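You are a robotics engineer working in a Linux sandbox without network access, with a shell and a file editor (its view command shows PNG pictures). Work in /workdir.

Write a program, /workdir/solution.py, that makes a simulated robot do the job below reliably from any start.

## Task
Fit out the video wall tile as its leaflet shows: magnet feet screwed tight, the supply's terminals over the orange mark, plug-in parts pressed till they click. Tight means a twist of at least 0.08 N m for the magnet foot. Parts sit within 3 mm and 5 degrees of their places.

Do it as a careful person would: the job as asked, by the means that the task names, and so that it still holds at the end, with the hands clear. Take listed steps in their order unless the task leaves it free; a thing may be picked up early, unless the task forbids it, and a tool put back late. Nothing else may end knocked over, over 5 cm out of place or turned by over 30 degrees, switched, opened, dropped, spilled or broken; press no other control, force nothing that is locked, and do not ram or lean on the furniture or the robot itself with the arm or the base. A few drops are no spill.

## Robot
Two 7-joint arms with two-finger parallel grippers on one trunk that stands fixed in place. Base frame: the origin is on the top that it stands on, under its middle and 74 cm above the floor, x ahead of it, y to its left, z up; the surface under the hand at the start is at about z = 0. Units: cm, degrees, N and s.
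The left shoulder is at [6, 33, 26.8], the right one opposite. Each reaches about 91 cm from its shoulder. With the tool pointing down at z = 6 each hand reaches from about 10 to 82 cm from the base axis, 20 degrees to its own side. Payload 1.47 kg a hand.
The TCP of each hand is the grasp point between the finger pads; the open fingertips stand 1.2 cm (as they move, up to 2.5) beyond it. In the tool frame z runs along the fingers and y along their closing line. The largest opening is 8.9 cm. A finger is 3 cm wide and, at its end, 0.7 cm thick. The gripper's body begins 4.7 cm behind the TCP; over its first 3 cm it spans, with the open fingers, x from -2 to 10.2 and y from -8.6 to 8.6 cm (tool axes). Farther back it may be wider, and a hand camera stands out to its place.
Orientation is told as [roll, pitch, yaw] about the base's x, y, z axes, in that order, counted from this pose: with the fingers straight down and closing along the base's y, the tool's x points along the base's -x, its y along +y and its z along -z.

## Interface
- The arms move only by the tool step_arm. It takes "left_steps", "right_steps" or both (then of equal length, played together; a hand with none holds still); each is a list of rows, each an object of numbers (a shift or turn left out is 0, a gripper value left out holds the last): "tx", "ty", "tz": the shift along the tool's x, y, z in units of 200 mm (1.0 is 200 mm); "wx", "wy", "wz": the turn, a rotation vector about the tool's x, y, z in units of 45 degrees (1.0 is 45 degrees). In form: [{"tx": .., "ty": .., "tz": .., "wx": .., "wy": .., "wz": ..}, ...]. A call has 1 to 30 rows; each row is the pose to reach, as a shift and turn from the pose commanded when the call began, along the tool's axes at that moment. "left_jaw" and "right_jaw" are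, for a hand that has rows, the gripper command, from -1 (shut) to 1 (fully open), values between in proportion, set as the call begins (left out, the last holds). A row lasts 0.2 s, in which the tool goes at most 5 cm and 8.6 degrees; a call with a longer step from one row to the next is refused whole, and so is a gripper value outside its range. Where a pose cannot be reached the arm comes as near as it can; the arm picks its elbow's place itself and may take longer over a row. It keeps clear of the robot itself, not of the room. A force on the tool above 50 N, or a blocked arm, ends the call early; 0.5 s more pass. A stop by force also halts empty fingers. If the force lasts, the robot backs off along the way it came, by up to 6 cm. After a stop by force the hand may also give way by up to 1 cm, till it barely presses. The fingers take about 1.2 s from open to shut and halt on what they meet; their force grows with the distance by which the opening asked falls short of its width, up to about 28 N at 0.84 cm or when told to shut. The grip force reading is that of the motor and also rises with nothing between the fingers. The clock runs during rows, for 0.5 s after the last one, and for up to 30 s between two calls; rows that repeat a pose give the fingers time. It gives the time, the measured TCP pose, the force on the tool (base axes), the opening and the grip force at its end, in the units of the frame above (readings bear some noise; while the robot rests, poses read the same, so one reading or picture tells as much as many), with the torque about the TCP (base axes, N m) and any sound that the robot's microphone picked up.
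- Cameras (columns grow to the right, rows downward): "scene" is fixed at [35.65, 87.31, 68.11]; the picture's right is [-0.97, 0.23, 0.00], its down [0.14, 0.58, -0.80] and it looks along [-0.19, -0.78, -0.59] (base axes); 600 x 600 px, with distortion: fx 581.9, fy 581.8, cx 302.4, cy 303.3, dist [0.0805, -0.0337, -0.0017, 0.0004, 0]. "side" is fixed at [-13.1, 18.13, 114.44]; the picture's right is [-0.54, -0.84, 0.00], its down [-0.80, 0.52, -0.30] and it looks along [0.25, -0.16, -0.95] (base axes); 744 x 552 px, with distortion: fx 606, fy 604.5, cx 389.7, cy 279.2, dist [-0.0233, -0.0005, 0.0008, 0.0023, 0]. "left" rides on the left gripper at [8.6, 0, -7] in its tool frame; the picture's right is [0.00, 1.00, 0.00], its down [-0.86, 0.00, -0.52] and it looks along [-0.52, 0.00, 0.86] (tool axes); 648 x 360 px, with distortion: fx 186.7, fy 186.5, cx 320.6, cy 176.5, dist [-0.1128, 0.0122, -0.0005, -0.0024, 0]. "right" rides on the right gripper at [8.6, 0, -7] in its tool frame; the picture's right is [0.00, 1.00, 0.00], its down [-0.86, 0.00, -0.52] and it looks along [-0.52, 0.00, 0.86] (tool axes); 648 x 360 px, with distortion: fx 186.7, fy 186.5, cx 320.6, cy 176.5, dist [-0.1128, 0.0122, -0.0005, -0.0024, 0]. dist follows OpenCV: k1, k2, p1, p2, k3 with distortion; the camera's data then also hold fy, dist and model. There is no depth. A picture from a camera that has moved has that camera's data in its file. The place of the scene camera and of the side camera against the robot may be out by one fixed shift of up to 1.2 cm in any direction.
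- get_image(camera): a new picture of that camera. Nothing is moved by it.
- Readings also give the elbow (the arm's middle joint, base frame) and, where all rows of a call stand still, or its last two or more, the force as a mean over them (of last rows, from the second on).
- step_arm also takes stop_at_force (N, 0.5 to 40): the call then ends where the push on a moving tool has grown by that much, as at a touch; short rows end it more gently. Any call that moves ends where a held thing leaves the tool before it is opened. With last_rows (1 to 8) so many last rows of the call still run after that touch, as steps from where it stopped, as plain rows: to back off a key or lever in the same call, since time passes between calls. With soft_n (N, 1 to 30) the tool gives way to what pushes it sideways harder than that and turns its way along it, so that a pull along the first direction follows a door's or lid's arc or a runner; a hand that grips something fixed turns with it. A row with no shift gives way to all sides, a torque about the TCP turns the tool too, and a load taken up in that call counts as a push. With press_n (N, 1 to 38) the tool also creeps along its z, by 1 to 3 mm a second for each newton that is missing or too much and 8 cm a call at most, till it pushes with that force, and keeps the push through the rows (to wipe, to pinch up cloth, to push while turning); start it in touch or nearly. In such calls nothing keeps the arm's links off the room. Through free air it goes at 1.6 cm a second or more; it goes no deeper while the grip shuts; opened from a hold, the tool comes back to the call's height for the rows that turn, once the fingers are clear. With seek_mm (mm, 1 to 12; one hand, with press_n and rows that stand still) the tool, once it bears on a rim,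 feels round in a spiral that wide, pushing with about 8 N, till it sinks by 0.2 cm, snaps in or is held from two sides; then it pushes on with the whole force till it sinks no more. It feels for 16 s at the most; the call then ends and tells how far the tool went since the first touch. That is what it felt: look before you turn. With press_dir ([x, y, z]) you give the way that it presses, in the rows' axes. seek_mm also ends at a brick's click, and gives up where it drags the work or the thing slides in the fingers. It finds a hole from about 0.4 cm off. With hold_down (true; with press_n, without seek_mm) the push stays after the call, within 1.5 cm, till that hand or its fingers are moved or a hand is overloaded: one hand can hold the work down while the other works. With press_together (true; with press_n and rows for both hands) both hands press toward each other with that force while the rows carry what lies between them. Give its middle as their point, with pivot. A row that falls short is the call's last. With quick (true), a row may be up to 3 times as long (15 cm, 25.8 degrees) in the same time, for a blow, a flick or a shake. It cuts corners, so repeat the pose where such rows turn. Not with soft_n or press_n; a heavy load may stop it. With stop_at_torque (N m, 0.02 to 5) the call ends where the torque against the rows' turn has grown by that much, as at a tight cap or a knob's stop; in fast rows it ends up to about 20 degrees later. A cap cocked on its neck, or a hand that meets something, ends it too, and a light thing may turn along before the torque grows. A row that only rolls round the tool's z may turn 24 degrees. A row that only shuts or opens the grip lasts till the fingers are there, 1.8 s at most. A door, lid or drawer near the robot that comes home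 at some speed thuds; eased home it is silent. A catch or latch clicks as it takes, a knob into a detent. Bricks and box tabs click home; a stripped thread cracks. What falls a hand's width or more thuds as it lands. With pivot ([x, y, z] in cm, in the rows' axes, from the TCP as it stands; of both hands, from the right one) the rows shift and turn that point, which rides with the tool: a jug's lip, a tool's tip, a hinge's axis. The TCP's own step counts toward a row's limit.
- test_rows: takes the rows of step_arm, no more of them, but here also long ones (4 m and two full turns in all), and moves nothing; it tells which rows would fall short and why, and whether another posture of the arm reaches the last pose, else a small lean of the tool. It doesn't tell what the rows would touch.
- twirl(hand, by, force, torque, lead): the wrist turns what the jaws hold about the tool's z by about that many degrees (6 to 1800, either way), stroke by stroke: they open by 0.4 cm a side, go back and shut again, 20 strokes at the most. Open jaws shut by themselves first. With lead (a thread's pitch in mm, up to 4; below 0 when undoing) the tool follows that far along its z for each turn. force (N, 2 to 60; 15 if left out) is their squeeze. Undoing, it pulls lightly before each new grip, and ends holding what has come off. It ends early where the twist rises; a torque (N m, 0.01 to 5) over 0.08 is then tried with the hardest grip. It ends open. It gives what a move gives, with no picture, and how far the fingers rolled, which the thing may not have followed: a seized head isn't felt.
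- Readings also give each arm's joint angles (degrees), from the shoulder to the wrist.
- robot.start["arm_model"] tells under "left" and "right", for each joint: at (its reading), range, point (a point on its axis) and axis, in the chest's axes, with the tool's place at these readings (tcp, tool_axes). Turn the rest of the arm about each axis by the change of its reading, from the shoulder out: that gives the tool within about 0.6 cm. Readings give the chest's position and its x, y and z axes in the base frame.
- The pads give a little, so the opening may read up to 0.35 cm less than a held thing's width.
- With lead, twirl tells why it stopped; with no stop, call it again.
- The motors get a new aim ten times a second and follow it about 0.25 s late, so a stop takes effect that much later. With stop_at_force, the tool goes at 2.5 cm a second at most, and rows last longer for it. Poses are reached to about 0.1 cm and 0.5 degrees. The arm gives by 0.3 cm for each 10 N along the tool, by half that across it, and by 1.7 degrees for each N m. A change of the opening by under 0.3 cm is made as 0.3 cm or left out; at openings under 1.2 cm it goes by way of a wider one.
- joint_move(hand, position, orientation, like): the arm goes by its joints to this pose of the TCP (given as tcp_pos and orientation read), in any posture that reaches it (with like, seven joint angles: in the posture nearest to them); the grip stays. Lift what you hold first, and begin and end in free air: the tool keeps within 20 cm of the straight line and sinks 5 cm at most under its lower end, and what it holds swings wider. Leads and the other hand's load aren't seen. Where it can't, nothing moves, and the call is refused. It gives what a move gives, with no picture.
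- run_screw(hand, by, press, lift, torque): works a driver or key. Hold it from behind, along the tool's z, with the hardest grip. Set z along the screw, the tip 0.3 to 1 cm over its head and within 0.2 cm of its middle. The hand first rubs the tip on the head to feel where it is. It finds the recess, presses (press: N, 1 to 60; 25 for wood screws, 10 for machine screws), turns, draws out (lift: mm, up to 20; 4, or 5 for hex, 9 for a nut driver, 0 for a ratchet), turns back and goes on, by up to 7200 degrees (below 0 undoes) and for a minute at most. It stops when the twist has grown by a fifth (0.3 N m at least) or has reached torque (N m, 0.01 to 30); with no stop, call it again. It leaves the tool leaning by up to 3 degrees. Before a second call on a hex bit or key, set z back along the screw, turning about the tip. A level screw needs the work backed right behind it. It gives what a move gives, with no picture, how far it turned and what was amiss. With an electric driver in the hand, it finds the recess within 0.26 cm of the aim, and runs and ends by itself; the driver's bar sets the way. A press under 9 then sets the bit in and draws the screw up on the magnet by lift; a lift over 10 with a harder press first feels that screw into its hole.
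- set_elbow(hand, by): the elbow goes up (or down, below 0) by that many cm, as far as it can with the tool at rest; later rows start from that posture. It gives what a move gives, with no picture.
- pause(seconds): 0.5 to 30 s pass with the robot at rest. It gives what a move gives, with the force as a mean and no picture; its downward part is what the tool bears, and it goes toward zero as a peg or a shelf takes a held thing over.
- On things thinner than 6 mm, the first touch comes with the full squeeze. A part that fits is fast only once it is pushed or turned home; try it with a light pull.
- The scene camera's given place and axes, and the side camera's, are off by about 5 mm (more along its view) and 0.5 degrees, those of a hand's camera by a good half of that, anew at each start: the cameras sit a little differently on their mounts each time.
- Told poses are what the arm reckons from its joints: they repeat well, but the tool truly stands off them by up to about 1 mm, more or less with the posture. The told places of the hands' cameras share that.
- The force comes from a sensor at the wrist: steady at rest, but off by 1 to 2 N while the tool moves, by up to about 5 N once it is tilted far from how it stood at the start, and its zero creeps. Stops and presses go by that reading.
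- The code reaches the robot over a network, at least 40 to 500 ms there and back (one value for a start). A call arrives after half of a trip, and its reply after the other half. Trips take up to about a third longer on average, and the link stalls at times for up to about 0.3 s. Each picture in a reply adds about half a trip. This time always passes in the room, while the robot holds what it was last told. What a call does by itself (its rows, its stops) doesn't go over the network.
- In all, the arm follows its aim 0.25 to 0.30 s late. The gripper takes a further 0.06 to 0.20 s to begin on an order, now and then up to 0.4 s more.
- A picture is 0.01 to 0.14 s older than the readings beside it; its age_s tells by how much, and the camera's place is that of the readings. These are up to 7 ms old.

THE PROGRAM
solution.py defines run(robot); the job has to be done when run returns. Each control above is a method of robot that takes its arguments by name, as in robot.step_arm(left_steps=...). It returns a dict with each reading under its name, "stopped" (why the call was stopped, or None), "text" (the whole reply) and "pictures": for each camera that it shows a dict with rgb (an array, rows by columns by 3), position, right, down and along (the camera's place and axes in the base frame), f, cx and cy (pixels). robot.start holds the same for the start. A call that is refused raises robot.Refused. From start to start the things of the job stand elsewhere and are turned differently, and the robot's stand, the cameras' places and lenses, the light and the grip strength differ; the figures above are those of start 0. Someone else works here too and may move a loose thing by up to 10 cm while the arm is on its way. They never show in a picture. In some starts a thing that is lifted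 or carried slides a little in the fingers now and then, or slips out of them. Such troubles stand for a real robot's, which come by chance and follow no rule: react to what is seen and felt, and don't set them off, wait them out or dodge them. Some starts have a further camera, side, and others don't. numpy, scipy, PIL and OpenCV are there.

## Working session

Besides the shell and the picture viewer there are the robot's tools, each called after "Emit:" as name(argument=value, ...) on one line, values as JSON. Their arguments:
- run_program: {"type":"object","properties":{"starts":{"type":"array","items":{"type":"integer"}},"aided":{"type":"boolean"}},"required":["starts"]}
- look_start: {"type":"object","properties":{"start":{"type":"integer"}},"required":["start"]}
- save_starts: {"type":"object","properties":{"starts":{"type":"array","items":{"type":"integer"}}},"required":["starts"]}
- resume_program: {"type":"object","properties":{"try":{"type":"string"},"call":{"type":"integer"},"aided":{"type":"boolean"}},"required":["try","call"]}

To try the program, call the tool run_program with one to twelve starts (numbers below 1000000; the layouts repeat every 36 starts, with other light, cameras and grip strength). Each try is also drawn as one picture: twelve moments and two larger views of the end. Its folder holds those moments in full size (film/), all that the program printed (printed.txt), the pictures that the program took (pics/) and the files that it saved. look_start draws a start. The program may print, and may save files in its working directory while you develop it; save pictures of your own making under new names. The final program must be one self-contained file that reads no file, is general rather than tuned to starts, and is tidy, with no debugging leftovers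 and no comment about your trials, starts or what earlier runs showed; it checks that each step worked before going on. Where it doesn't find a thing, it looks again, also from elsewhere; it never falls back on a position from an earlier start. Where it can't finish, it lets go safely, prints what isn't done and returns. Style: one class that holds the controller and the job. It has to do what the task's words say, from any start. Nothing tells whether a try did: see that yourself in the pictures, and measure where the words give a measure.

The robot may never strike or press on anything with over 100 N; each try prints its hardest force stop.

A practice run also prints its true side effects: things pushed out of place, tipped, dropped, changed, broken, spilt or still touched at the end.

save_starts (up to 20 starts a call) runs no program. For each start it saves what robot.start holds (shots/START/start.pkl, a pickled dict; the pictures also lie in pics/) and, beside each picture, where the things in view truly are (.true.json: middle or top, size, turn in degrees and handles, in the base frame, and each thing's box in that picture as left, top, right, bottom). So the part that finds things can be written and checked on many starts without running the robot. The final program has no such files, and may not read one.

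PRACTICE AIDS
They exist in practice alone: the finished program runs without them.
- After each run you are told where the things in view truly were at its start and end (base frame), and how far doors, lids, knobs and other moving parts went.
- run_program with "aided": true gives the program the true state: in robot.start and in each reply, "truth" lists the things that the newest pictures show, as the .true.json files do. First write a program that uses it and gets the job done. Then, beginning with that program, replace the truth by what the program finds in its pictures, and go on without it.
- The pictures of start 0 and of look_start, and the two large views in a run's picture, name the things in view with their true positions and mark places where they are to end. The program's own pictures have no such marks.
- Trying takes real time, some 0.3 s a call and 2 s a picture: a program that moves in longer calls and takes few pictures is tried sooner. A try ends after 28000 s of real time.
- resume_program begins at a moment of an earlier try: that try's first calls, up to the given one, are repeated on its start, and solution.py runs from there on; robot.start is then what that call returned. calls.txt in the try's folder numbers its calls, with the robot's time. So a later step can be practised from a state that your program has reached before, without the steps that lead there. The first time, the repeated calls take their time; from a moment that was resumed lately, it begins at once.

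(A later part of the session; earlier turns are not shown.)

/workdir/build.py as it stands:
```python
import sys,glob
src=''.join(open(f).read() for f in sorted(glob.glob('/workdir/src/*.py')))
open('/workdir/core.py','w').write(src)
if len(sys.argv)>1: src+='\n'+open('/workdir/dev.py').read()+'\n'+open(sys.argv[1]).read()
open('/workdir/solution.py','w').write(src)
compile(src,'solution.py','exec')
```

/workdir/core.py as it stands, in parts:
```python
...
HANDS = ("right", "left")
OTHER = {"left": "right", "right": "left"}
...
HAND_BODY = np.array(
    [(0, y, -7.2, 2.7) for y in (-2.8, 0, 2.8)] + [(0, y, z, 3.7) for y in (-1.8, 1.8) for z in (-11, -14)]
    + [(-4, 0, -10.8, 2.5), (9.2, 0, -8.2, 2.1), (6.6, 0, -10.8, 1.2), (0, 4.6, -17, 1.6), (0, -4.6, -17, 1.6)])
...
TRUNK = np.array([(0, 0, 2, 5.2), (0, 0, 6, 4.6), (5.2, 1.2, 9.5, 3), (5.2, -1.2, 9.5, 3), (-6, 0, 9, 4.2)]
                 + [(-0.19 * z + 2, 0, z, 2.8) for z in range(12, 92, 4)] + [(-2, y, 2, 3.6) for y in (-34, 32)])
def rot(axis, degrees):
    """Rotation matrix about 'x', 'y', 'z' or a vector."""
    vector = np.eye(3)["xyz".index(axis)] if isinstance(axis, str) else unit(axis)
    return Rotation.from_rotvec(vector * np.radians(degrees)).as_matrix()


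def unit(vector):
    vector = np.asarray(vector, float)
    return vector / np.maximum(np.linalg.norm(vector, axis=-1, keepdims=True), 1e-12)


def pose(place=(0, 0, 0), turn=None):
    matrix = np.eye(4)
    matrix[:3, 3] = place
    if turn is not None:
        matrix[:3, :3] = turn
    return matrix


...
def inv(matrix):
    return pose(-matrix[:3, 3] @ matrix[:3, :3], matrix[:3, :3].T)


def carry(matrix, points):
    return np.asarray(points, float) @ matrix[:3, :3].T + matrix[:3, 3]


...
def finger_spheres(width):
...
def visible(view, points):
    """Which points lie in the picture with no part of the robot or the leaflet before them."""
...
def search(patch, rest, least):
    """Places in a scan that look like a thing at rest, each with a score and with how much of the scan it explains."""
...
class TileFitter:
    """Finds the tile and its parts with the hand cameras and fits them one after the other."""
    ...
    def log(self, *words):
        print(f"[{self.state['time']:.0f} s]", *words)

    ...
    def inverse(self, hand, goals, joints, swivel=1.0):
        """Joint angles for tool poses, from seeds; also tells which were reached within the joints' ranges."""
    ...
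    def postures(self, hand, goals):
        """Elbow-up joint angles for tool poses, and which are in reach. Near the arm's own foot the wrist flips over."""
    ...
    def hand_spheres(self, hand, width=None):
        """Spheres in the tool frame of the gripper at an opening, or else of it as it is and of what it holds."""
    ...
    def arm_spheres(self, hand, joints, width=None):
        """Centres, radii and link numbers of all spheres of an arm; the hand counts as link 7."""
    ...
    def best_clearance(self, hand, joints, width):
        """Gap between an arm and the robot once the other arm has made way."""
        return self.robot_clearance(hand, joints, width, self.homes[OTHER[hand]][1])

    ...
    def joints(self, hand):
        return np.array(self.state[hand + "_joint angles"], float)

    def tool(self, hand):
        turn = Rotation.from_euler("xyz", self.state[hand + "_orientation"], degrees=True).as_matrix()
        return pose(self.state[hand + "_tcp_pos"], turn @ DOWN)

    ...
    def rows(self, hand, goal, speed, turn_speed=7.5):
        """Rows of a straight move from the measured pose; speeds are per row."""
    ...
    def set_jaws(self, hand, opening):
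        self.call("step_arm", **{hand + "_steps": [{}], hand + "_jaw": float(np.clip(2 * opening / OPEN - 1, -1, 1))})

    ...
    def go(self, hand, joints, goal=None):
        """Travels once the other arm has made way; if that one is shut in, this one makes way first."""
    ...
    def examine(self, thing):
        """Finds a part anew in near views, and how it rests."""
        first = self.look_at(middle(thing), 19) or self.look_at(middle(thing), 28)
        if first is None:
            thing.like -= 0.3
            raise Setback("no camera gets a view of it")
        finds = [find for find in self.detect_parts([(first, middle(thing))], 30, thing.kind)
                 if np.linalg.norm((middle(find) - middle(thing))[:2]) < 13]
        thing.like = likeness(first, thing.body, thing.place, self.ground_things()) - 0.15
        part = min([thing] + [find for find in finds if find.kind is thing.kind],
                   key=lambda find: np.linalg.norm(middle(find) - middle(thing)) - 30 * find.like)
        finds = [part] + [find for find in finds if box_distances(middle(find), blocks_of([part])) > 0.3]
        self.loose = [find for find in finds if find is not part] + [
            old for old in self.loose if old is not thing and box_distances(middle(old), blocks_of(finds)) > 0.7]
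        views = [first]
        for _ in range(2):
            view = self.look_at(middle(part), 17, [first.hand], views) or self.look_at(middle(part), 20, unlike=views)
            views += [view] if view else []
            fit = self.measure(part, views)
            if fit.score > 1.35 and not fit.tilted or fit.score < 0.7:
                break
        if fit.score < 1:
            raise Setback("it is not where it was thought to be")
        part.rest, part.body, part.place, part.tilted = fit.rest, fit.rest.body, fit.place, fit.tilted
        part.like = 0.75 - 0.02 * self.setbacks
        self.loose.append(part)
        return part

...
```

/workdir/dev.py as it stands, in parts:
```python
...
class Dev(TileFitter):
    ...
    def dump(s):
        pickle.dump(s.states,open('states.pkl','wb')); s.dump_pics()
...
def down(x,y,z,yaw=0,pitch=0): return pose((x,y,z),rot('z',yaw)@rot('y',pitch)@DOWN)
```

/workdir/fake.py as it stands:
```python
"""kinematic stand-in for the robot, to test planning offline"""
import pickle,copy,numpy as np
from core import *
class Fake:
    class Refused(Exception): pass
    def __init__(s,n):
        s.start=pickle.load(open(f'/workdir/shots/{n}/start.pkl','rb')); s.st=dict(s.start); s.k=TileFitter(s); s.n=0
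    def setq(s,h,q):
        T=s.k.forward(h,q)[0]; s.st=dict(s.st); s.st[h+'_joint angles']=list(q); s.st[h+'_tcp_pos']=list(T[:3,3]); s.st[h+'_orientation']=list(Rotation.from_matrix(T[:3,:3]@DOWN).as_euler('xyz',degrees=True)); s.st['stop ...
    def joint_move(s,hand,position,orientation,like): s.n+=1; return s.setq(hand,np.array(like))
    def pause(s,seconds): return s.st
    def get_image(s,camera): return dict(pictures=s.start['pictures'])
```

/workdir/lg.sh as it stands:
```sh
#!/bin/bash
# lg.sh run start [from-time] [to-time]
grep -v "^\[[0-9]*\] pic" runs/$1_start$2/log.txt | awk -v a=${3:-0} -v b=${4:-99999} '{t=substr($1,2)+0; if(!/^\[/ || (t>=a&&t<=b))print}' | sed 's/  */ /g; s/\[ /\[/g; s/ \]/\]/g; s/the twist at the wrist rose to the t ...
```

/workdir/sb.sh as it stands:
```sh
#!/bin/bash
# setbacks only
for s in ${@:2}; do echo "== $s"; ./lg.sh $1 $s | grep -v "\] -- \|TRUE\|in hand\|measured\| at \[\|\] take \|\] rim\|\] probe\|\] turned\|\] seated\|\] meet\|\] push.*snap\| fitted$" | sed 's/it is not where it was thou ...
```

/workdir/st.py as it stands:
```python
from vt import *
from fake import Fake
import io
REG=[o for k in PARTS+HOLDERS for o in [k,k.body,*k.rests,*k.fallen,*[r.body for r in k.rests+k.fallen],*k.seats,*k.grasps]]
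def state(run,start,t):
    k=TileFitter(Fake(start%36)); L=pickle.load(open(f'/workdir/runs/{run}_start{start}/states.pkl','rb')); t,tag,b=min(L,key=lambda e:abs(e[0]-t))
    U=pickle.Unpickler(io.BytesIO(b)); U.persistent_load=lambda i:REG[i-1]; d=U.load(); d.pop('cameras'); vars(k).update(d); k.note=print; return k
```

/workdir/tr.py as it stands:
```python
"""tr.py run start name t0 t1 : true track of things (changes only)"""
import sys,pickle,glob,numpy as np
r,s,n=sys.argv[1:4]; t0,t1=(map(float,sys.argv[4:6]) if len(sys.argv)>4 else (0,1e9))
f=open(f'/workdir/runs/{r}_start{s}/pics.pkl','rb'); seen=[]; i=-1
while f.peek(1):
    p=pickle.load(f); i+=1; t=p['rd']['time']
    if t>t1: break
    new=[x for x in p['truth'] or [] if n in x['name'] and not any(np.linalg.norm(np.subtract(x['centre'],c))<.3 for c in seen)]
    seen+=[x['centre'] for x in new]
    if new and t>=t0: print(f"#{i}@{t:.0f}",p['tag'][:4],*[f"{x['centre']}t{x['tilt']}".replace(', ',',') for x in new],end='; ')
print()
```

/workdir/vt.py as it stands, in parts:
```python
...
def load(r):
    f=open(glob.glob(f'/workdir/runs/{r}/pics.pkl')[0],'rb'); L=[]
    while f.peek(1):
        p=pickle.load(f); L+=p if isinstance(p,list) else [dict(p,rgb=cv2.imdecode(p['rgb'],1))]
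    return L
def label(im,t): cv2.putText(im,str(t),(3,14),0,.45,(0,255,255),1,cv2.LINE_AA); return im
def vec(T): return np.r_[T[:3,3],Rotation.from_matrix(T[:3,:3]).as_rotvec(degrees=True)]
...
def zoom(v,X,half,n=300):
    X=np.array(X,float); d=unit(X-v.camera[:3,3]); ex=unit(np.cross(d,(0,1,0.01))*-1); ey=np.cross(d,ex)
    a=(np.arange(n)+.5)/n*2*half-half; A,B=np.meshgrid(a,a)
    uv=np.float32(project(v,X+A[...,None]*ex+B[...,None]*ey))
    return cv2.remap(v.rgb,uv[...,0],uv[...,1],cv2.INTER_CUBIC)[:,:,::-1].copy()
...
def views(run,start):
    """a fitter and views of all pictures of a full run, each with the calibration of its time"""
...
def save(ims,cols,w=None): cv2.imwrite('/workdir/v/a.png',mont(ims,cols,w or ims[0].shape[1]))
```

```bash
cd /workdir && export OMP_NUM_THREADS=1 OPENBLAS_NUM_THREADS=1 && cat > t31.py <<'E'
from st import *
k,V=views('035',81)
idx=[i for i,v in enumerate(V) if 1950<v.rd['time']<2700 and v.tag in('sight',)]
print([(i,V[i].rd['time']) for i in idx])
ims=[label(cv2.resize(V[i].rgb[:,:,::-1],(324,180)),f"{i} {V[i].rd['time']:.0f} {V[i].hand}") for i in idx]
ims+=[label(cv2.resize(cv2.imread(f),(324,180)),f[-9:]) for f in sorted(glob.glob('runs/035_start81/film/*'))[6:10]]
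save(ims,4)
E
python3 t31.py;  ./lg.sh 035 81 2300 2604 | grep -v "TRUE\|in hand\|measured"| cut -c1-130
```

```text
[(80, 1968.8), (86, 2090.1), (92, 2210.4), (101, 2338.0), (116, 2569.6), (122, 2670.6)]
[2319] meet [0.28 1.96] 0.9 [-0.13 0.2 -0.15] 3.39 [38. -6.14 10.38]
[2343] rim 0.19
[2351] probe [0. 0.] [0.01 -0.04] 0.06 0.21
[2358] push [-1.5 -1.3 21.4] -0.19 [-0.01 0.01] 8
[2358] at [-0.03 0. -0.35]
[2370] top right 0.53
[2375] push [-1.3 0.4 18.4] snap 0.43 [-0.07 -0.03] 7
[2378] locating pin fitted
[2378] -- locating pin
[2405] take left move 2.9 4.4 [0.04 0.17] 0.85 0.7
[2427] -- locating pin
[2444] take left give 0.54 2.04 [0.13 1.14] 0.91 0.07
[2461] LOST in joint_move [array([22.94, -62.41, 38.74]), array([24.06, -5.81, 10.03])] None None
[2461] locating pin: it slipped out of the fingers
[2461] -- locating pin
[2462] > joint_move l tcp [24.08 -5.81 10.02] F [-0.1 0. 0.] mean None M [0.04 0.01 0.07] w 0.0 | stopped (left hand): the held th
[2462] no travel left True [66.19 -14.37 0.01 155.15 -1.66 31.28 7.56]
[2482] take left move 2.9 4.4 [0.13 0.4] 0.93 0.7
[2502] -- locating pin
[2520] take left give 0.54 2.04 [0.13 0.79] 0.91 0.07
[2546] meet [0.23 2.42] 0.68 [-0.09 0.13 -0.17] 3.52 [37.35 1.79 10.35]
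[2574] rim 0.07
[2582] probe [0. 0.] [0. -0.03] 0.08 0.25
[2586] push [-1.8 -0.2 14.] snap 0.2 [-0.01 0.01] 4
[2586] at [-0.02 0.01 0.04]
[2590] locating pin fitted
[2590] -- carrying handle
```

View /workdir/v/a.png

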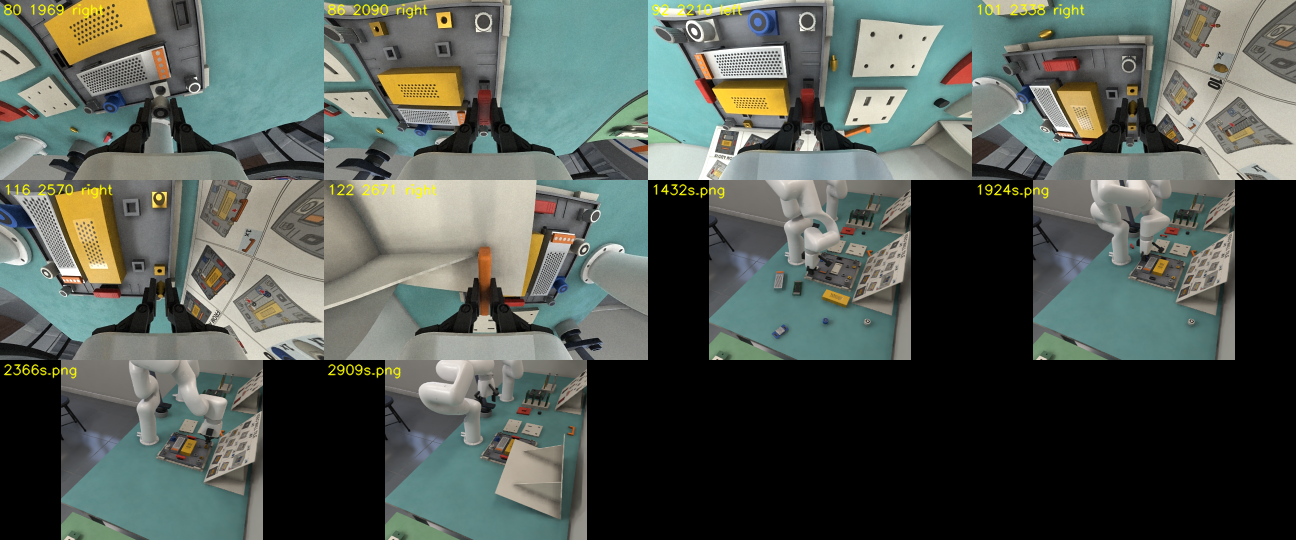

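```bash
cd /workdir && export OMP_NUM_THREADS=1 OPENBLAS_NUM_THREADS=1 && cat > t31.py <<'E'
from st import *
k,V=views('035',81)
ims=[label(cv2.resize(V[i].rgb[:,:,::-1],(432,240)),f"{i} {V[i].rd['time']:.0f} {V[i].hand} {V[i].tag}") for i in range(117,123)]
save(ims,3)
for i in range(116,123):
  v=V[i]; print(i,[ (v.rd[h+'_tcp_pos'],np.round(v.rd[h+'_joint angles']).astype(int).tolist()) for h in HANDS])
print(vec(k.tile),vec(k.leaflet))
E
python3 t31.py;  awk '$0~/ 2[56][0-9][0-9]\.[0-9]/' runs/035_start81/calls.txt | grep -A40 " 258[5-9]\." | cut -c1-150 | tail -n +3 | head -42
```

```text
116 [([42.23, -39.21, 9.67], [-6, -6, -4, 148, -1, 38, -99]), ([22.98, 62.43, 38.85], [-61, -25, 0, 115, 0, 90, 0])]
117 [([43.63, -11.85, 11.53], [20, -2, 10, 142, 1, 32, -1]), ([22.98, 62.43, 38.85], [-61, -25, 0, 115, 0, 90, 0])]
118 [([49.51, -9.29, 11.68], [38, 17, 1, 117, -34, 57, -59]), ([22.98, 62.43, 38.85], [-61, -25, 0, 115, 0, 90, 0])]
119 [([23.03, -62.42, 38.82], [-61, -25, 0, 115, 0, 90, 0]), ([48.32, -4.81, 9.11], [42, 28, 0, 103, 0, 49, 69])]
120 [([24.45, -16.37, 17.57], [6, -2, 3, 140, 33, 94, -65]), ([15.72, -11.79, 14.42], [67, -3, 17, 141, -47, 32, -88])]
121 [([24.01, -10.89, 15.92], [10, 1, 7, 140, 40, 88, -63]), ([15.73, -11.79, 14.42], [67, -3, 17, 141, -47, 32, -88])]
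122 [([38.73, -33.99, 11.7], [-3, -18, 1, 155, 0, 42, 87]), ([23.08, 62.43, 38.84], [-61, -25, 1, 115, 0, 90, 0])]
[ 31.57 -34.01   0.     0.     0.     0.09] [ 47.88 -34.08   0.    -0.    -0.    -0.01]
1318 2588.2 s step_arm
1319 2589.8 s step_arm
1320 2592.8 s joint_move
1321 2594.4 s step_arm
1322 2595.5 s pause
1323 2595.6 s get_image
1324 2600.5 s joint_move
1325 2601.6 s pause
1326 2601.6 s get_image
1327 2605.2 s step_arm
1328 2606.9 s joint_move
1329 2608.8 s joint_move
1330 2610.6 s joint_move
1331 2613.4 s joint_move
1332 2615.9 s joint_move
1333 2618.3 s joint_move
1334 2618.4 s test_rows
1335 2619.4 s pause
1336 2619.5 s get_image
1337 2620.5 s step_arm
1338 2623.8 s step_arm
1339 2625.4 s step_arm
1340 2627.4 s step_arm
1341 2630.1 s step_arm
1342 2631.7 s step_arm
1343 2635.2 s joint_move
1344 2636.8 s joint_move
1345 2638.5 s joint_move
1346 2640.1 s joint_move
1347 2642.3 s joint_move
1348 2642.4 s test_rows
1349 2643.5 s pause
1350 2643.6 s get_image
1351 2644.7 s step_arm
1352 2645.8 s pause
1353 2645.9 s get_image
1354 2646.8 s step_arm
1355 2648.9 s step_arm
1356 2650.3 s step_arm
1357 2652.2 s step_arm
1358 2654.9 s step_arm
1359 2657.0 s joint_move
```

View /workdir/v/a.png

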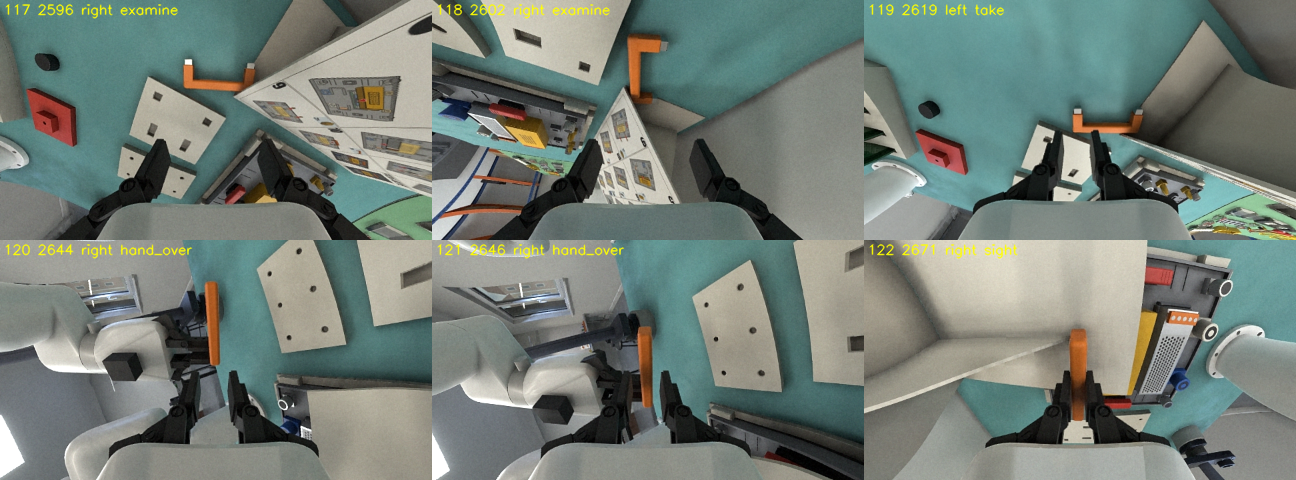

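```bash
cd /workdir && export OMP_NUM_THREADS=1 OPENBLAS_NUM_THREADS=1 && for s in 80 51 46 38; do echo "$s: $(python3 tr.py 035 $s foot | cut -c1-620)"; done; cat > t31.py <<'E'
from st import *
ims=[]
for s,tilt in((80,(170,181)),(51,(35,50)),(46,(80,100))):
    k,V=views('035',s); L=[]
    for i,v in enumerate(V):
        for t in v.truth or []:
            if t['name']=='magnet foot' and tilt[0]<t['tilt']<tilt[1] and v.tag=='examine' and np.linalg.norm(v.camera[:3,3]-t['centre'])<22 and visible(v,np.array([t['centre']]))[0]: L.append((i,v,t['centre']))
    for i,v,c in L[:2]+L[-2:]: ims.append(label(zoom(v,c,2.6,240),f'{s} {i}'))
save(ims,6)
E
python3 t31.py
```

```text
80: #0@8 find [16.4,-12.0,1.2]t0 [57.8,8.4,1.2]t0 [37.5,3.1,1.2]t0 [27.4,1.8,1.2]t0; #13@146 sigh [26.2,-24.1,7.5]t1; #14@353 exam [26.4,-24.0,3.9]t0; #17@395 exam [32.9,2.5,1.2]t180; #20@462 exam [16.0,-3.9,1.2]t0; #23@504 sigh [46.6,-3.9,7.4]t1; #24@707 exam [46.6,-3.9,3.9]t0; #30@777 sigh [46.6,-24.2,7.3]t0; #31@944 exam [46.6,-24.1,3.9]t0; 
51: #0@10 find [10.7,2.7,1.2]t0 [32.5,26.7,1.2]t0 [8.9,10.7,1.2]t0 [22.0,28.7,1.2]t0; #13@146 sigh [21.4,-4.1,7.4]t0; #14@333 exam [21.5,-4.0,3.9]t0; #17@404 exam [58.5,19.6,0.9]t42; #21@508 exam [36.8,1.5,-1.5]t0; #22@515 exam [36.3,1.7,-1.5]t1; #23@523 exam [35.8,1.4,-1.2]t5; #24@546 exam [33.2,-2.5,-0.2]t53 [21.4,-4.0,4.3]t1; #25@552 exam [31.7,-8.5,0.1]t85; #26@562 take [31.5,-8.0,0.1]t86; #27@590 sigh [32.3,-6.1,0.1]t88 [41.7,-24.2,7.4]t2; #28@772 exam [34.8,-6.3,0.0]t91 [41.6,-24.1,3.9]t1; #31@812 sigh [41.8,-4.1,7.3]t0; #32@985 exam [41.5,-4.0,4.1]t1; 
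46: #0@8 find [16.8,43.7,1.2]t0 [42.8,28.4,1.2]t0 [48.9,49.6,1.2]t0 [13.4,18.2,1.2]t0; #17@169 sigh [26.3,0.9,7.3]t1; #18@348 exam [26.4,0.9,3.9]t0; #21@387 sigh [46.5,0.7,7.4]t0; #22@567 exam [46.6,0.9,3.9]t0; #25@613 sigh [46.5,20.9,7.4]t1; #26@791 exam [46.6,21.1,3.9]t0; #37@892 sigh [26.4,21.1,7.3]t1; #38@949 surv [28.3,25.8,1.0]t90; 
38: #0@7 find [7.9,21.7,1.2]t0 [57.7,17.6,1.2]t0 [11.8,-1.0,1.2]t0 [16.5,1.6,1.2]t0; #13@122 exam [51.1,14.6,1.0]t90; #19@180 exam [12.2,-2.5,-1.4]t1; #20@188 exam [11.9,-3.3,-1.5]t0; #21@203 take [9.7,-4.4,-1.5]t0; #22@223 sigh [6.6,-5.3,-1.5]t1 [26.4,1.2,7.4]t2; #23@397 exam [-122.2,-93.9,-73.0]t90 [26.4,1.0,3.9]t0; #26@442 exam [14.4,-8.1,1.0]t90; #29@489 hand [38.0,7.1,9.9]t45; #31@511 sigh [46.6,-19.0,7.3]t3; #32@688 exam [46.5,-19.1,3.9]t0; #35@738 exam [14.0,-8.0,1.2]t0; #38@786 exam [15.2,-12.5,1.0]t90; #42@840 hand [45.0,14.7,10.0]t120; #44@862 sigh [26.3,-19.1,8.1]t174; #49@954 hand [46.0,-1.2,15.0]t90; #51
```

View /workdir/v/a.png

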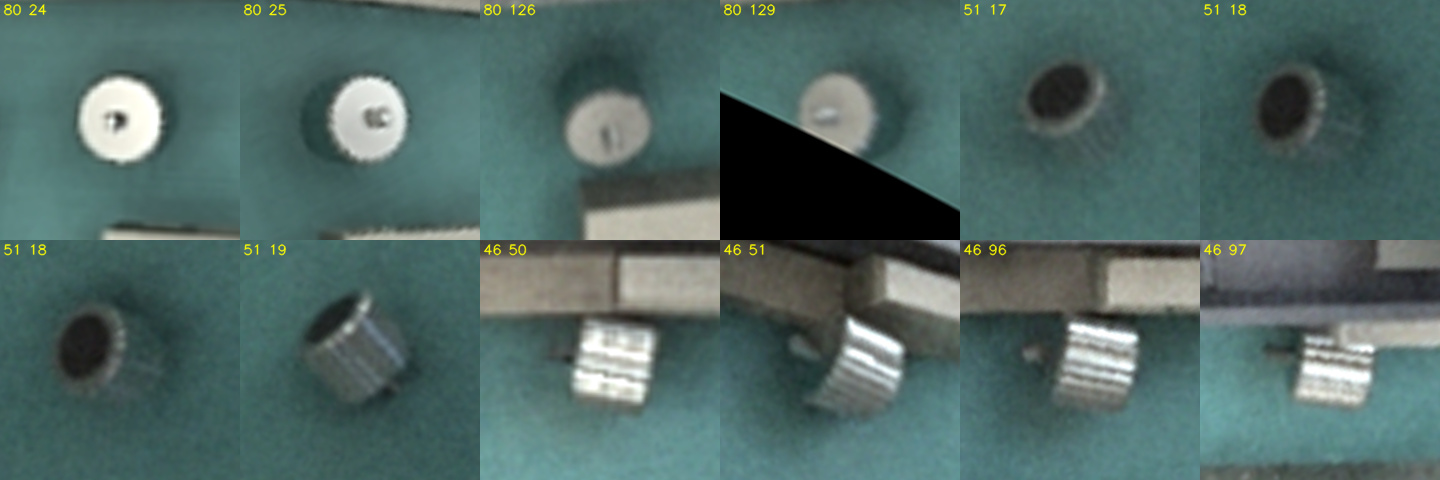

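```bash
cd /workdir && ls -d runs/* | sed 's/_start.*//' | sort | uniq -c | awk '{printf "%s:%s ",$2,$1}' | sed 's/runs\///g'; echo; for d in runs/0{2[0-9],3[0-9]}_start*; do [ -f $d/log.txt ] && n=$(grep -c "\] take " $d/log.txt) && [ $n -gt 3 ] && echo -n "$(basename $d | sed 's/_start/_/') takes=$n slips=$(grep -c 'slipped out' $d/log.txt) feet=$(grep -c 'foot: it slipped' $d/log.txt) moved=$(grep -c 'no longer where' $d/log.txt); "; done; echo; grep -h "LOST" runs/03[0-9]_start*/log.txt | sed 's/array//g; s/  */ /g' | awk '{print $4}' | sort | uniq -c
```

```text
013:4 016:4 023:2 025:6 026:1 027:1 028:1 029:1 030:1 031:1 032:1 033:1 034:1 035:12 
023_0 takes=13 slips=1 feet=0 moved=0; 023_3 takes=26 slips=0 feet=0 moved=0; 025_37 takes=30 slips=8 feet=0 moved=0; 025_44 takes=21 slips=0 feet=0 moved=0; 025_45 takes=9 slips=0 feet=0 moved=0; 025_48 takes=10 slips=0 feet=0 moved=0; 025_63 takes=19 slips=0 feet=0 moved=0; 035_38 takes=10 slips=3 feet=3 moved=0; 035_40 takes=10 slips=0 feet=0 moved=1; 035_42 takes=21 slips=0 feet=0 moved=1; 035_43 takes=14 slips=0 feet=0 moved=0; 035_46 takes=4 slips=0 feet=0 moved=0; 035_51 takes=6 slips=0 feet=0 moved=0; 035_73 takes=20 slips=0 feet=0 moved=0; 035_80 takes=5 slips=0 feet=0 moved=0; 035_81 takes=45 slips=5 feet=0 moved=0; 035_84 takes=4 slips=0 feet=0 moved=0; 035_93 takes=7 slips=0 feet=0 moved=1; 035_99 takes=9 slips=2 feet=0 moved=0; 
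      9 joint_move
      1 step_arm
```

```bash
cd /workdir && cp -r src src_bak3 && cat > job2.py <<'E'
def run(robot):
    s=Dev(robot); R=np.random.default_rng(1); out=[]
    try:
        for h,base,tag in(('left',(6,-33),'other'),('right',(6,-33),'own'),('right',(6,33),'other'),('right',(0,0),'mast')):
            base=np.array([*base,0.])
            for bear in {'other':(0,45,85),'own':(-60,0,60),'mast':(-60,0)}[tag]:
                if h=='right' and tag=='other': bear=-bear
                for yaw0 in(0,90,180,270):
                    u=rot('z',bear)@X; r0=24 if tag!='own' else 26
                    T=down(*(base+u*r0)[:2],12,yaw0+bear)
                    q,ok=s.postures(h,T)
                    if not ok[0] or s.best_clearance(h,q,4)[0]<2: continue
                    s.set_jaws(h,4)
                    if not s.go(h,q[0],T): continue
                    for n in range(7):
                        z=R.choice([3.5,3.5,9]); yaw=yaw0+bear+R.uniform(-45,45); lean=R.choice([0,0,-20,20,-40,40])
                        G=[down(*(base+u*r)[:2],z,yaw,lean) for r in np.arange(r0,3,-1.5)]
                        t=robot.test_rows(**{h+'_steps':[s.rows(h,g,np.inf,np.inf)[-1] for g in G]})['text']
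                        out.append((h,tag,G,t,s.joints(h),s.joints(OTHER[h]),s.tool(h)))
    except Exception:
        import traceback; s.log(traceback.format_exc()); print('EXC')
    pickle.dump(out,open('col.pkl','wb')); print(len(out))
E
python3 build.py job2.py
```

```text
(no output)
```

Emit:
run_program(starts=[40])

```text
start 40: the program ran to its end; ended at 296 s after 362 calls; force stops 0; side effects: none; picture: runs/036_start40/film.png
truly, at the start (base frame, cm): power supply middle [26.2, -33.6, 1.5], turned -89.0 degrees; hub cover middle [35.6, -34.0, 1.5], turned -76.0 degrees; magnet foot middle [31.4, 7.9, 1.2], turned 159.0 degrees; magnet foot middle [3.2, 9.0, 1.2], turned 174.0 degrees; magnet foot middle [10.5, -13.6, 1.2], turned -19.0 degrees; magnet foot middle [26.4, 31.7, 1.2], turned 58.0 degrees; locating pin middle [13.0, 11.6, 0.7], turned -108.0 degrees; locating pin middle [15.8, 6.9, 0.7], turned 38.0 degrees; side lock middle [41.3, 9.2, 0.8], turned 71.0 degrees; side lock middle [31.7, 28.3, 0.8], turned -2.0 degrees; power inlet middle [7.8, -21.3, 1.4], turned 69.0 degrees; power outlet middle [5.1, -15.9, 1.4], turned -10.0 degrees; carrying handle middle [40.6, 31.5, 0.7], turned 23.0 degrees; hub board middle [13.8, -48.7, 0.9], turned 105.0 degrees; receiving card middle [33.5, -53.2, 0.8], turned -86.0 degrees; tile leaflet middle [56.7, -10.4, 13.3], turned -89.0 degrees
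truly, at the end (base frame, cm): power supply middle [26.2, -33.6, 1.5], turned -89.0 degrees; hub cover middle [35.6, -34.0, 1.5], turned -76.0 degrees; magnet foot middle [31.4, 7.9, 1.2], turned 159.0 degrees; magnet foot middle [3.2, 9.0, 1.2], turned 174.0 degrees; magnet foot middle [10.5, -13.6, 1.2], turned -19.0 degrees; magnet foot middle [26.4, 31.7, 1.2], turned 58.0 degrees; locating pin middle [13.0, 11.6, 0.7], turned -108.0 degrees; locating pin middle [15.8, 6.9, 0.7], turned 38.0 degrees; side lock middle [41.3, 9.2, 0.8], turned 71.0 degrees; side lock middle [31.7, 28.3, 0.8], turned -2.0 degrees; power inlet middle [7.8, -21.3, 1.4], turned 69.0 degrees; power outlet middle [5.1, -15.9, 1.4], turned -10.0 degrees; carrying handle middle [40.6, 31.5, 0.7], turned 23.0 degrees; hub board middle [13.8, -48.7, 0.9], turned 105.0 degrees; receiving card middle [33.5, -53.2, 0.8], turned -86.0 degrees; video wall tile middle [31.5, -9.0, 2.2], turned -90.0 degrees
266
```

```bash
cd /workdir && export OMP_NUM_THREADS=1 OPENBLAS_NUM_THREADS=1 && cat > t32.py <<'E'
from st import *
import re
D=pickle.load(open('runs/036_start40/col.pkl','rb')); k=TileFitter(Fake(4))
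from collections import Counter
if len(sys.argv)>1: print(D[0][3][:700])
why=Counter(); R=[]
for h,tag,G,t,q,qo,T in D:
    m=re.search(r'row (\d+): ([^;]*); short by ([\d.]+) cm and ([\d.]+)',t)
    if not m: why[tag,'none']+=1; continue
    n,w,sh,an=int(m[1]),m[2],float(m[3]),float(m[4]); why[tag,w]+=1
    if n<2 or 'meet' not in w or sh>1.6: continue
    B=pose(unit(G[0][:3,3]-G[1][:3,3])*sh)@G[n-1]
    qq=q[None]
    for g in [g for g in G[:n-1]]+[B]: qq,ok=k.inverse(h,g,qq)
    c,r,l=k.arm_spheres(h,qq,4); c=c[0]
    if tag=='mast': O,Or=TRUNK[:,:3],TRUNK[:,3]
    else:
        o,orr,ol=k.arm_spheres(OTHER[h],qo,4) if tag=='other' else k.arm_spheres(h,qq,4)
        m=(ol<=2) ; O,Or=o[0][m],orr[m]
    d=np.linalg.norm(c[:,None]-O,axis=2)-r[:,None]-Or; d[l<(5 if tag=='own' else 2)]=99
    i,j=np.unravel_index(d.argmin(),d.shape)
    R.append((tag,w,int(l[i]),tuple(carry(inv(B),c[i]).round(0).astype(int).tolist()) if l[i]==7 else i,j,d.min(),ok[0],B,qq[0],h,qo))
print(why)
g={}
for r in R: g.setdefault((r[0],r[2],r[3],int(r[4])),[]).append(round(float(r[5]),1))
for a in sorted(g,key=str): print(a,sorted(g[a]))
pickle.dump(R,open('v/col.pkl','wb'))
E
python3 t32.py 1 | cut -c1-600 | head -60
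```

```text
left hand would fall short: row 9, 10, 11, 12, 13, 14 (row 9: the arm would meet the robot's body; short by 0.7 cm and 0.0 degrees; no clear posture reaches the last pose from here)
Counter({('other', "the arm would meet the robot's body"): 83, ('other', 'the arm would meet the other arm'): 51, ('mast', "the arm would meet the robot's body"): 41, ('own', "the arm would meet the robot's body"): 31, ('other', 'the arm is stretched'): 20, ('own', 'joint 4 at its end (1 is at the shoulder)'): 17, ('own', 'joint 2, 4 at its end (1 is at the shoulder)'): 13, ('mast', 'joint 1, 7 at its end (1 is at the shoulder)'): 4, ('mast', 'joint 1 at its end (1 is at the shoulder)'): 2, ('own', 'joint 2, 4, 7 at its end (1 is at the shoulder)'): 1, ('own', 'joint 4, 7 at its end (1 is at t
('mast', 5, np.int64(31), 10) [-1.9]
('mast', 7, (-1, 2, 2), 0) [0.2]
('mast', 7, (-1, 3, 0), 3) [-3.0, -2.2]
('mast', 7, (-4, 0, -11), 3) [-5.4]
('mast', 7, (0, -2, -14), 7) [-2.3]
('mast', 7, (0, -3, -1), 2) [-2.3]
('mast', 7, (0, -3, -7), 2) [-4.7, -3.5, -3.3]
('mast', 7, (0, -3, -7), 3) [-4.2, -3.9, -3.6, -3.5, -3.4]
('mast', 7, (0, 3, -1), 2) [-2.9]
('mast', 7, (0, 3, -1), 3) [-2.9]
('mast', 7, (0, 3, -7), 3) [-3.8, -3.2, -1.8, -1.6]
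('mast', 7, (0, 6, -5), 2) [2.3]
('mast', 7, (1, -2, 2), 0) [0.4, 0.4]
('mast', 7, (6, -3, -10), 3) [8.8]
('mast', 7, (9, 0, -8), 2) [-4.0]
('other', 5, np.int64(33), 13) [2.3]
('other', 6, np.int64(34), 7) [1.3]
('other', 6, np.int64(35), 11) [2.9]
('other', 6, np.int64(35), 12) [3.1]
('other', 6, np.int64(35), 13) [1.7]
('other', 6, np.int64(35), 5) [0.9, 1.7]
('other', 6, np.int64(35), 6) [2.7]
('other', 6, np.int64(35), 8) [1.5]
('other', 6, np.int64(35), 9) [1.1, 1.2, 1.2]
('other', 7, (-1, 2, 2), 0) [1.8, 1.8]
('other', 7, (-1, 2, 2), 2) [2.2, 2.2]
('other', 7, (-1, 3, 1), 1) [1.6, 1.9]
('other', 7, (-1, 3, 1), 2) [2.0]
('other', 7, (-4, 0, -11), 3) [-0.5, -0.4, -0.1, 0.7, 0.8, 1.1, 1.1]
('other', 7, (0, -2, -11), 3) [0.6, 1.4, 1.6]
('other', 7, (0, -2, -14), 3) [0.7, 0.7]
('other', 7, (0, -3, -7), 3) [0.6]
('other', 7, (0, -5, -17), 3) [0.7]
('other', 7, (0, -5, -17), 5) [0.7]
('other', 7, (0, -5, -17), 6) [2.4]
('other', 7, (0, -5, -17), 8) [2.7]
('other', 7, (0, -6, -5), 1) [1.0, 1.5, 1.8, 2.4]
('other', 7, (0, -6, -5), 2) [0.5, 0.6, 0.6, 0.6, 0.8, 1.5, 2.2, 2.2, 3.2]
('other', 7, (0, -6, -5), 3) [0.0, 0.1, 0.4, 0.4, 0.5, 0.5, 1.2, 1.2]
('other', 7, (0, 2, -14), 3) [1.1]
('other', 7, (0, 4, -3), 1) [1.8]
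('other', 7, (0, 5, -17), 3) [-0.5]
('other', 7, (0, 5, -17), 5) [1.0]
('other', 7, (0, 5, -17), 6) [1.0, 1.4]
('other', 7, (0, 6, -5), 1) [0.5, 1.1]
('other', 7, (0, 6, -5), 2) [0.5, 0.6, 0.8, 1.0, 1.1, 1.5, 2.0, 2.1, 2.1, 2.2, 3.4]
('other', 7, (0, 6, -5), 3) [0.0, 0.1, 0.1, 0.1, 0.3, 1.1, 1.1, 1.3, 1.9]
('other', 7, (1, 3, 1), 1) [1.0]
('other', 7, (9, 0, -8), 2) [-0.1, 0.1, 0.2, 0.3, 0.4, 0.5, 0.7, 0.7, 1.2, 1.2]
('other', 7, (9, 0, -8), 3) [-0.4, -0.1, 0.2, 0.2, 0.2, 0.3, 0.3, 0.5, 0.6, 0.7, 0.8, 0.9, 1.5, 1.6]
('other', 7, (9, 0, -8), 4) [0.5, 1.1]
('own', 5, np.int64(26), 14) [5.1, 5.1, 5.1, 5.1, 5.1, 5.1, 5.1, 5.1, 5.1, 5.1]
('own', 5, np.int64(27), 11) [1.9, 2.5, 3.5]
('own', 5, np.int64(27), 12) [4.0, 4.1, 4.2, 4.4]
('own', 5, np.int64(30), 6) [4.9]
('own', 6, np.int64(34), 6) [4.9]
('own', 7, (-1, -2, 2), 0) [2.2]
('own', 7, (-1, 2, 2), 0) [1.2, 1.6]
```

```bash
cd /workdir && export OMP_NUM_THREADS=1 OPENBLAS_NUM_THREADS=1 && python3 - <<'E'
from st import *
R=pickle.load(open('v/col.pkl','rb'))
for r in R:
    if r[0]=='own': print(r[2],r[3],r[4],round(r[5],1),r[6],r[8].round(0).astype(int).tolist(),end=' | ')
print()
s=state('035',93,1300)
print(s.arms['right'].limits.tolist())
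for h in HANDS: print(h,[np.round(q).astype(int).tolist() for q in s.failed[h]][:8])
E
CAP=500 ./sb.sh 035 93; grep -h "out of reach" runs/035_start93/log.txt | head -3 | cut -c1-330
```

```text
5 26 14 5.1 False [-63, -56, -36, 177, -23, 64, 40] | 5 26 14 5.1 False [-41, -42, -5, 177, -38, 41, 118] | 5 27 12 4.1 False [-49, -48, 24, 177, 4, 52, 130] | 5 26 14 5.1 False [-64, -55, -37, 177, -23, 63, 42] | 7 (-1, 2, 2) 2 1.2 True [-62, -23, -7, 167, 1, 76, 5] | 5 26 14 5.1 False [-57, -48, -5, 177, -4, 62, 2] | 7 (-1, 2, 2) 0 1.2 True [-59, -10, -5, 169, 1, 61, 2] | 5 26 14 5.1 False [-91, -33, -24, 177, 29, 49, -142] | 7 (0, -6, -6) 1 1.3 False [-61, -27, -54, 177, 0, 53, -145] | 5 27 11 1.9 False [-46, -28, 41, 177, -19, 47, -38] | 5 26 14 5.1 False [-16, -45, -11, 177, 15, 46, 58] | 5 27 12 4.4 False [12, -46, 21, 177, -2, 49, 127] | 7 (0, 6, -5) 3 1.4 True [-10, -41, -41, 175, 2, 69, 43] | 5 27 11 3.5 False [23, -31, 31, 177, -28, 46, 140] | 5 27 12 4.0 False [8, -46, 26, 177, 5, 51, 130] | 5 30 6 4.9 False [-26, -32, -27, 177, 31, 47, 39] | 6 34 6 4.9 False [72, 81, -87, 177, -69, -91, 59] | 7 (-1, -2, 2) 0 2.2 True [4, -8, 0, 167, -2, 61, -1] | 5 26 14 5.1 False [5, -29, -3, 177, -54, 21, -79] | 7 (1, -3, 1) 1 2.4 True [12, -19, -53, 173, 4, 55, -154] | 5 27 12 4.2 False [20, -31, 23, 177, -47, 40, -41] | 7 (9, 0, -8) 3 1.1 True [41, -17, 51, 171, 0, 58, 159] | 7 (0, 6, -5) 3 1.1 True [49, -40, -39, 175, 1, 71, 40] | 5 26 14 5.1 False [69, -53, -3, 177, -6, 65, -6] | 5 26 14 5.1 False [76, -50, -3, 177, -10, 63, -14] | 7 (-1, 2, 2) 0 1.6 True [49, -10, -11, 169, 11, 60, 9] | 5 26 14 5.1 False [63, -31, 5, 177, -42, 23, -78] | 5 27 11 2.5 False [64, -54, 37, 177, 22, 62, -44] | 7 (0, -6, -5) 3 1.0 True [49, -42, -41, 176, 0, 70, -138] | 
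[[-175.0, 175.0], [-116.0, 118.0], [-175.0, 175.0], [-3.0, 181.0], [-175.0, 175.0], [-95.0, 178.0], [-175.0, 175.0]]
right [[111, -46, -82, 157, 138, -68, -133]]
left [[73, 47, 0, 73, 27, 60, 83], [69, 48, -1, 74, 40, 62, 72], [64, 52, -1, 73, 50, 68, 63], [64, 52, -1, 73, 50, 68, -117]]
== 93
 | [104] foot: it is no longer where it was | [1115] card: nodown x5 | [1294] card: the table had to be searched again | [1355] card: nodown x5
[1528] card: the table had to be searched again | [1588] card: nodown x5 | [1812] card: the table had to be searched again | [1886] card: nodown | [1886] card: noview
[1886] gave up on the card | [1896] not fitted: card (1), hub cover (1), supply (1), power inlet (1), power outlet (1), side lock (2), pin (2), handle (1)
```

```bash
cd /workdir && export OMP_NUM_THREADS=1 OPENBLAS_NUM_THREADS=1 && python3 - <<'E'
from st import *
R=[r for r in pickle.load(open('v/col.pkl','rb')) if r[0]!='mast' and r[2]==7 and r[6] and r[4]<=3]
k=TileFitter(Fake(4))
def base(r): return k.arms['right' if r[0]=='own' else OTHER[r[9]]].points[0]
def gaps(balls,top=14.8):
    out=[]
    for r in R:
        c=carry(r[7],balls[:,:3]); b=base(r); d=np.hypot(np.linalg.norm((c-b)[:,:2],axis=1),np.maximum(c[:,2]-top,0))-balls[:,3]
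        out.append((d.min(),d.argmin()))
    return np.array(out)
def model(x):
    ky,kz,kx,kr,cx,cz,cr,bx,bz,br,body,tp=x
    F=finger_spheres(4); F=F[np.abs(F[:,1])<4]+(0,0,0,tp)
    return np.vstack([F,[(s*kx,t*ky,kz,kr) for s in(-1,1) for t in(-1,1)],(cx,0,cz,cr),(bx,0,bz,br),HAND_BODY[[0,1,2,3,4,5,6,10,11]]+(0,0,0,body)])
g=gaps(k.hand_spheres(None,4)); print(len(R),np.percentile(g[:,0],[0,10,50,90,100]))
x0=np.array([6.2,-5,.5,1.2,9.2,-8.2,2.5,-4,-10.8,2.9,.4,0])
sol=least_squares(lambda x:np.r_[gaps(model(x))[:,0]-7.6,.1*(x-x0)],x0,loss='soft_l1',f_scale=.3)
g=gaps(model(sol.x)); print(sol.x,np.percentile(g[:,0],[0,10,50,90,100]))
for r,a in zip(R,g):
    if abs(a[0]-7.6)>.7: print(a.round(1),model(sol.x)[int(a[1])],carry(inv(r[7]),(*base(r)[:2],r[7][2,3]+7)).round(0),r[7][2,3].round(1))
E
```

```text
94 [5.6  6.08 6.83 7.98 8.36]
[ 7.83 -3.72 -0.67 -1.32  9.39 -8.26  1.2  -3.73 -7.43  1.38 -0.28 -0.04] [6.28 6.96 7.53 8.41 9.15]
[ 9. 35.] [ 0.67  7.83 -3.72 -1.32] [ 1. 15. -7.] 3.5
[ 8.7 35. ] [ 0.67  7.83 -3.72 -1.32] [ 5. 14. -7.] 9.0
[ 8.4 43. ] [  0.    -1.8  -11.     3.42] [ -8. -10.  -7.] 3.5
[ 8.8 38. ] [ 9.39  0.   -8.26  1.2 ] [15.  5. -2.] 9.0
[ 6.9 37. ] [-0.67  7.83 -3.72 -1.32] [-2. 13. -7.] 9.0
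[ 6.6 37. ] [-0.67  7.83 -3.72 -1.32] [-5. 13. -5.] 9.0
[ 8.4 29. ] [ 0.95 -2.62  1.04  0.64] [  9. -11.  -2.] 3.5
[ 9. 38.] [ 9.39  0.   -8.26  1.2 ] [ 11. -10.  -7.] 9.0
[ 8.6 37. ] [-0.67  7.83 -3.72 -1.32] [-7. 12. -5.] 3.5
[ 8.7 37. ] [-0.67  7.83 -3.72 -1.32] [-4. 15. -6.] 3.5
[ 9. 34.] [ 0.67 -7.83 -3.72 -1.32] [  2. -15.  -7.] 3.5
[ 9.1 34. ] [ 0.67 -7.83 -3.72 -1.32] [  7. -12.  -7.] 3.5
[ 8.7 35. ] [ 0.67  7.83 -3.72 -1.32] [ 6. 13. -5.] 3.5
[ 8.4 35. ] [ 0.67  7.83 -3.72 -1.32] [ 0. 15. -7.] 3.5
[ 6.3 47. ] [  0.     4.6  -17.     1.32] [  3.  12. -12.] 3.5
[ 8.4 36. ] [-0.67 -7.83 -3.72 -1.32] [ -1. -15.  -7.] 3.5
[6.5 5. ] [1.2  2.35 2.09 0.32] [10.  7. -1.] 3.5
[ 6.9 12. ] [0.95 2.62 1.04 0.64] [ 8.  9. -2.] 3.5
[6.7 5. ] [1.2  2.35 2.09 0.32] [10.  8. -1.] 3.5
```

```bash
cd /workdir && export OMP_NUM_THREADS=1 OPENBLAS_NUM_THREADS=1 && python3 tr.py 035 40 foot | cut -c1-700; ./lg.sh 035 40 100 1420 | grep "measured\|take\|foot:" | awk '{printf "%s | ", $0}' | sed 's/it is not where it was thought to be/NT/g; s/measured //g; s/the table had to be searched again/SURVEY/g; s/no camera gets a view of it/noview/g' | cut -c1-2600
```

```text
#0@7 find [31.4,7.9,1.2]t0 [3.2,9.0,1.2]t0 [10.5,-13.6,1.2]t0 [26.4,31.7,1.2]t0; #12@125 take [12.6,-4.1,1.2]t180; #16@176 sigh [21.2,1.0,7.4]t1; #17@353 exam [21.4,1.1,3.9]t0; #20@407 sigh [41.4,1.1,7.3]t1; #21@575 exam [41.6,1.0,3.9]t0; #24@612 sigh [41.6,-19.2,7.3]t2; #25@788 exam [41.6,-19.2,3.9]t0; #95@1485 hand [30.4,9.0,14.8]t90; #97@1518 sigh [21.3,-19.3,7.2]t1; #98@1694 exam [21.4,-19.1,3.9]t0; 
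[125] take left fit 1.96 3.46 [0. 0.] 0.03 0.0 | [125] foot: it is no longer where it was | [142] 0 [3.3 8.98 1.15] [1.65 1.37 1.] 0.0 | [155] take left fit 1.96 3.46 [0.15 0.] 0.83 4.19 | [360] 0 [26.35 31.75 1.15] [1.66 1.38 0.98] 0.0 | [386] take right fit 1.96 3.46 [0.12 0.] 0.82 0.0 | [580] 0 [31.35 8.02 1.15] [1.71 1.7 0.86] 0.0 | [589] take right fit 1.96 3.46 [0.04 0.] 0.8 0.0 | [797] 1 [12.51 -3.91 0.98] [1.05 0.97 0.97] 90.0 | [804] 1 [12.54 -3.9 0.98] [0.98 0.93 0.92] 90.0 | [804] foot: NT | [819] 1 [18.04 3.79 0.98] [0.96 0.93 0.93] 90.0 | [826] 1 [18.49 4.19 0.69] [0.93 0.88 0.87] 90.0 | [826] foot: NT | [844] 1 [48.1 -30.92 1.38] [0.85 0.82 0.82] TILTED 94.72 | [849] 1 [48.05 -31.09 1.48] [0.79 0.78 0.77] TILTED 109.0 | [849] foot: NT | [868] 0 [37.59 42.71 1.15] [0.94 0.86 0.86] 0.0 | [874] 1 [37.65 42.95 1.03] [0.87 0.86 0.84] 90.0 | [874] foot: NT | [890] 1 [12.62 -3.94 0.98] [1.06 1.04 1.] 90.0 | [899] 1 [12.61 -3.91 0.98] [1. 0.92 0.9] 90.0 | [899] foot: NT | [946] foot: SURVEY | [991] 1 [21.27 -18.98 2.93] [1.31 1.31 1.28] TILTED 56.71 | [1001] 2 [21.27 -19.43 3.49] [1.33 1.21 1.2] TILTED 123.38 | [1027] 1 [28.98 -22.21 0.88] [0.91 0.91 0.91] TILTED 95.29 | [1037] 1 [28.75 -21.91 0.98] [0.68 0.66 0.65] 90.0 | [1037] foot: NT | [1058] 1 [12.27 -4.04 0.94] [1.08 1.07 1.07] 90.0 | [1071] 2 [12.54 -4.12 1.15] [0.98 0.95 0.94] 180.0 | [1071] foot: NT | [1071] foot: noview | [1096] 1 [21.3 -18.74 3.51] [1.44 1.44 1.43] TILTED 94.18 | [1108] 1 [21.28 -18.76 3.42] [1.32 1.28 1.28] 90.0 | [1135] 1 [18.12 -16.42 2.25] [0.67 0.63 0.63] 90.0 | [1135] foot: NT | [1156] 1 [5.08 -15.53 3.13] [1.03 1. 0.99] TILTED 131.46 | [1168] 1 [5.55 -15.47 2.45] [0.78 0.77 0.77] 90.0 | [1168] foot: NT | [1214] foot: SURVEY | [1256] 1 [18.06 3.72 0.98] [0.97 0.96 0.95] 90.0 | [1265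] 2 [18.56 3.76 1.1] [0.91 0.9 0.9] 180.0 | [1265] foot: NT | [1265] foot: noview | [1277] 1 [47.56 8.98 0.98] [1.39 1.37 1.37] 90.0 | [1295] 1 [41.14 9.19 0.8] [1.63 1.59 1.36] 90.0 | [1295] foot: the side lock cannot be moved aside | [1310] 2 [12.57 -4.17 1.15] [1.04 1.03 0.97] 180.0 | [1321] 2 [12.52 -4.16 1.15] [0.97 0.93 0.91] 180.0 | [1321] foot: NT | [1321] foot: noview | [1376] foot: SURVEY | [1418] 2 [12.56 -4.1 1.15] [1.17 1.05 1.04] 180.0 | 
```

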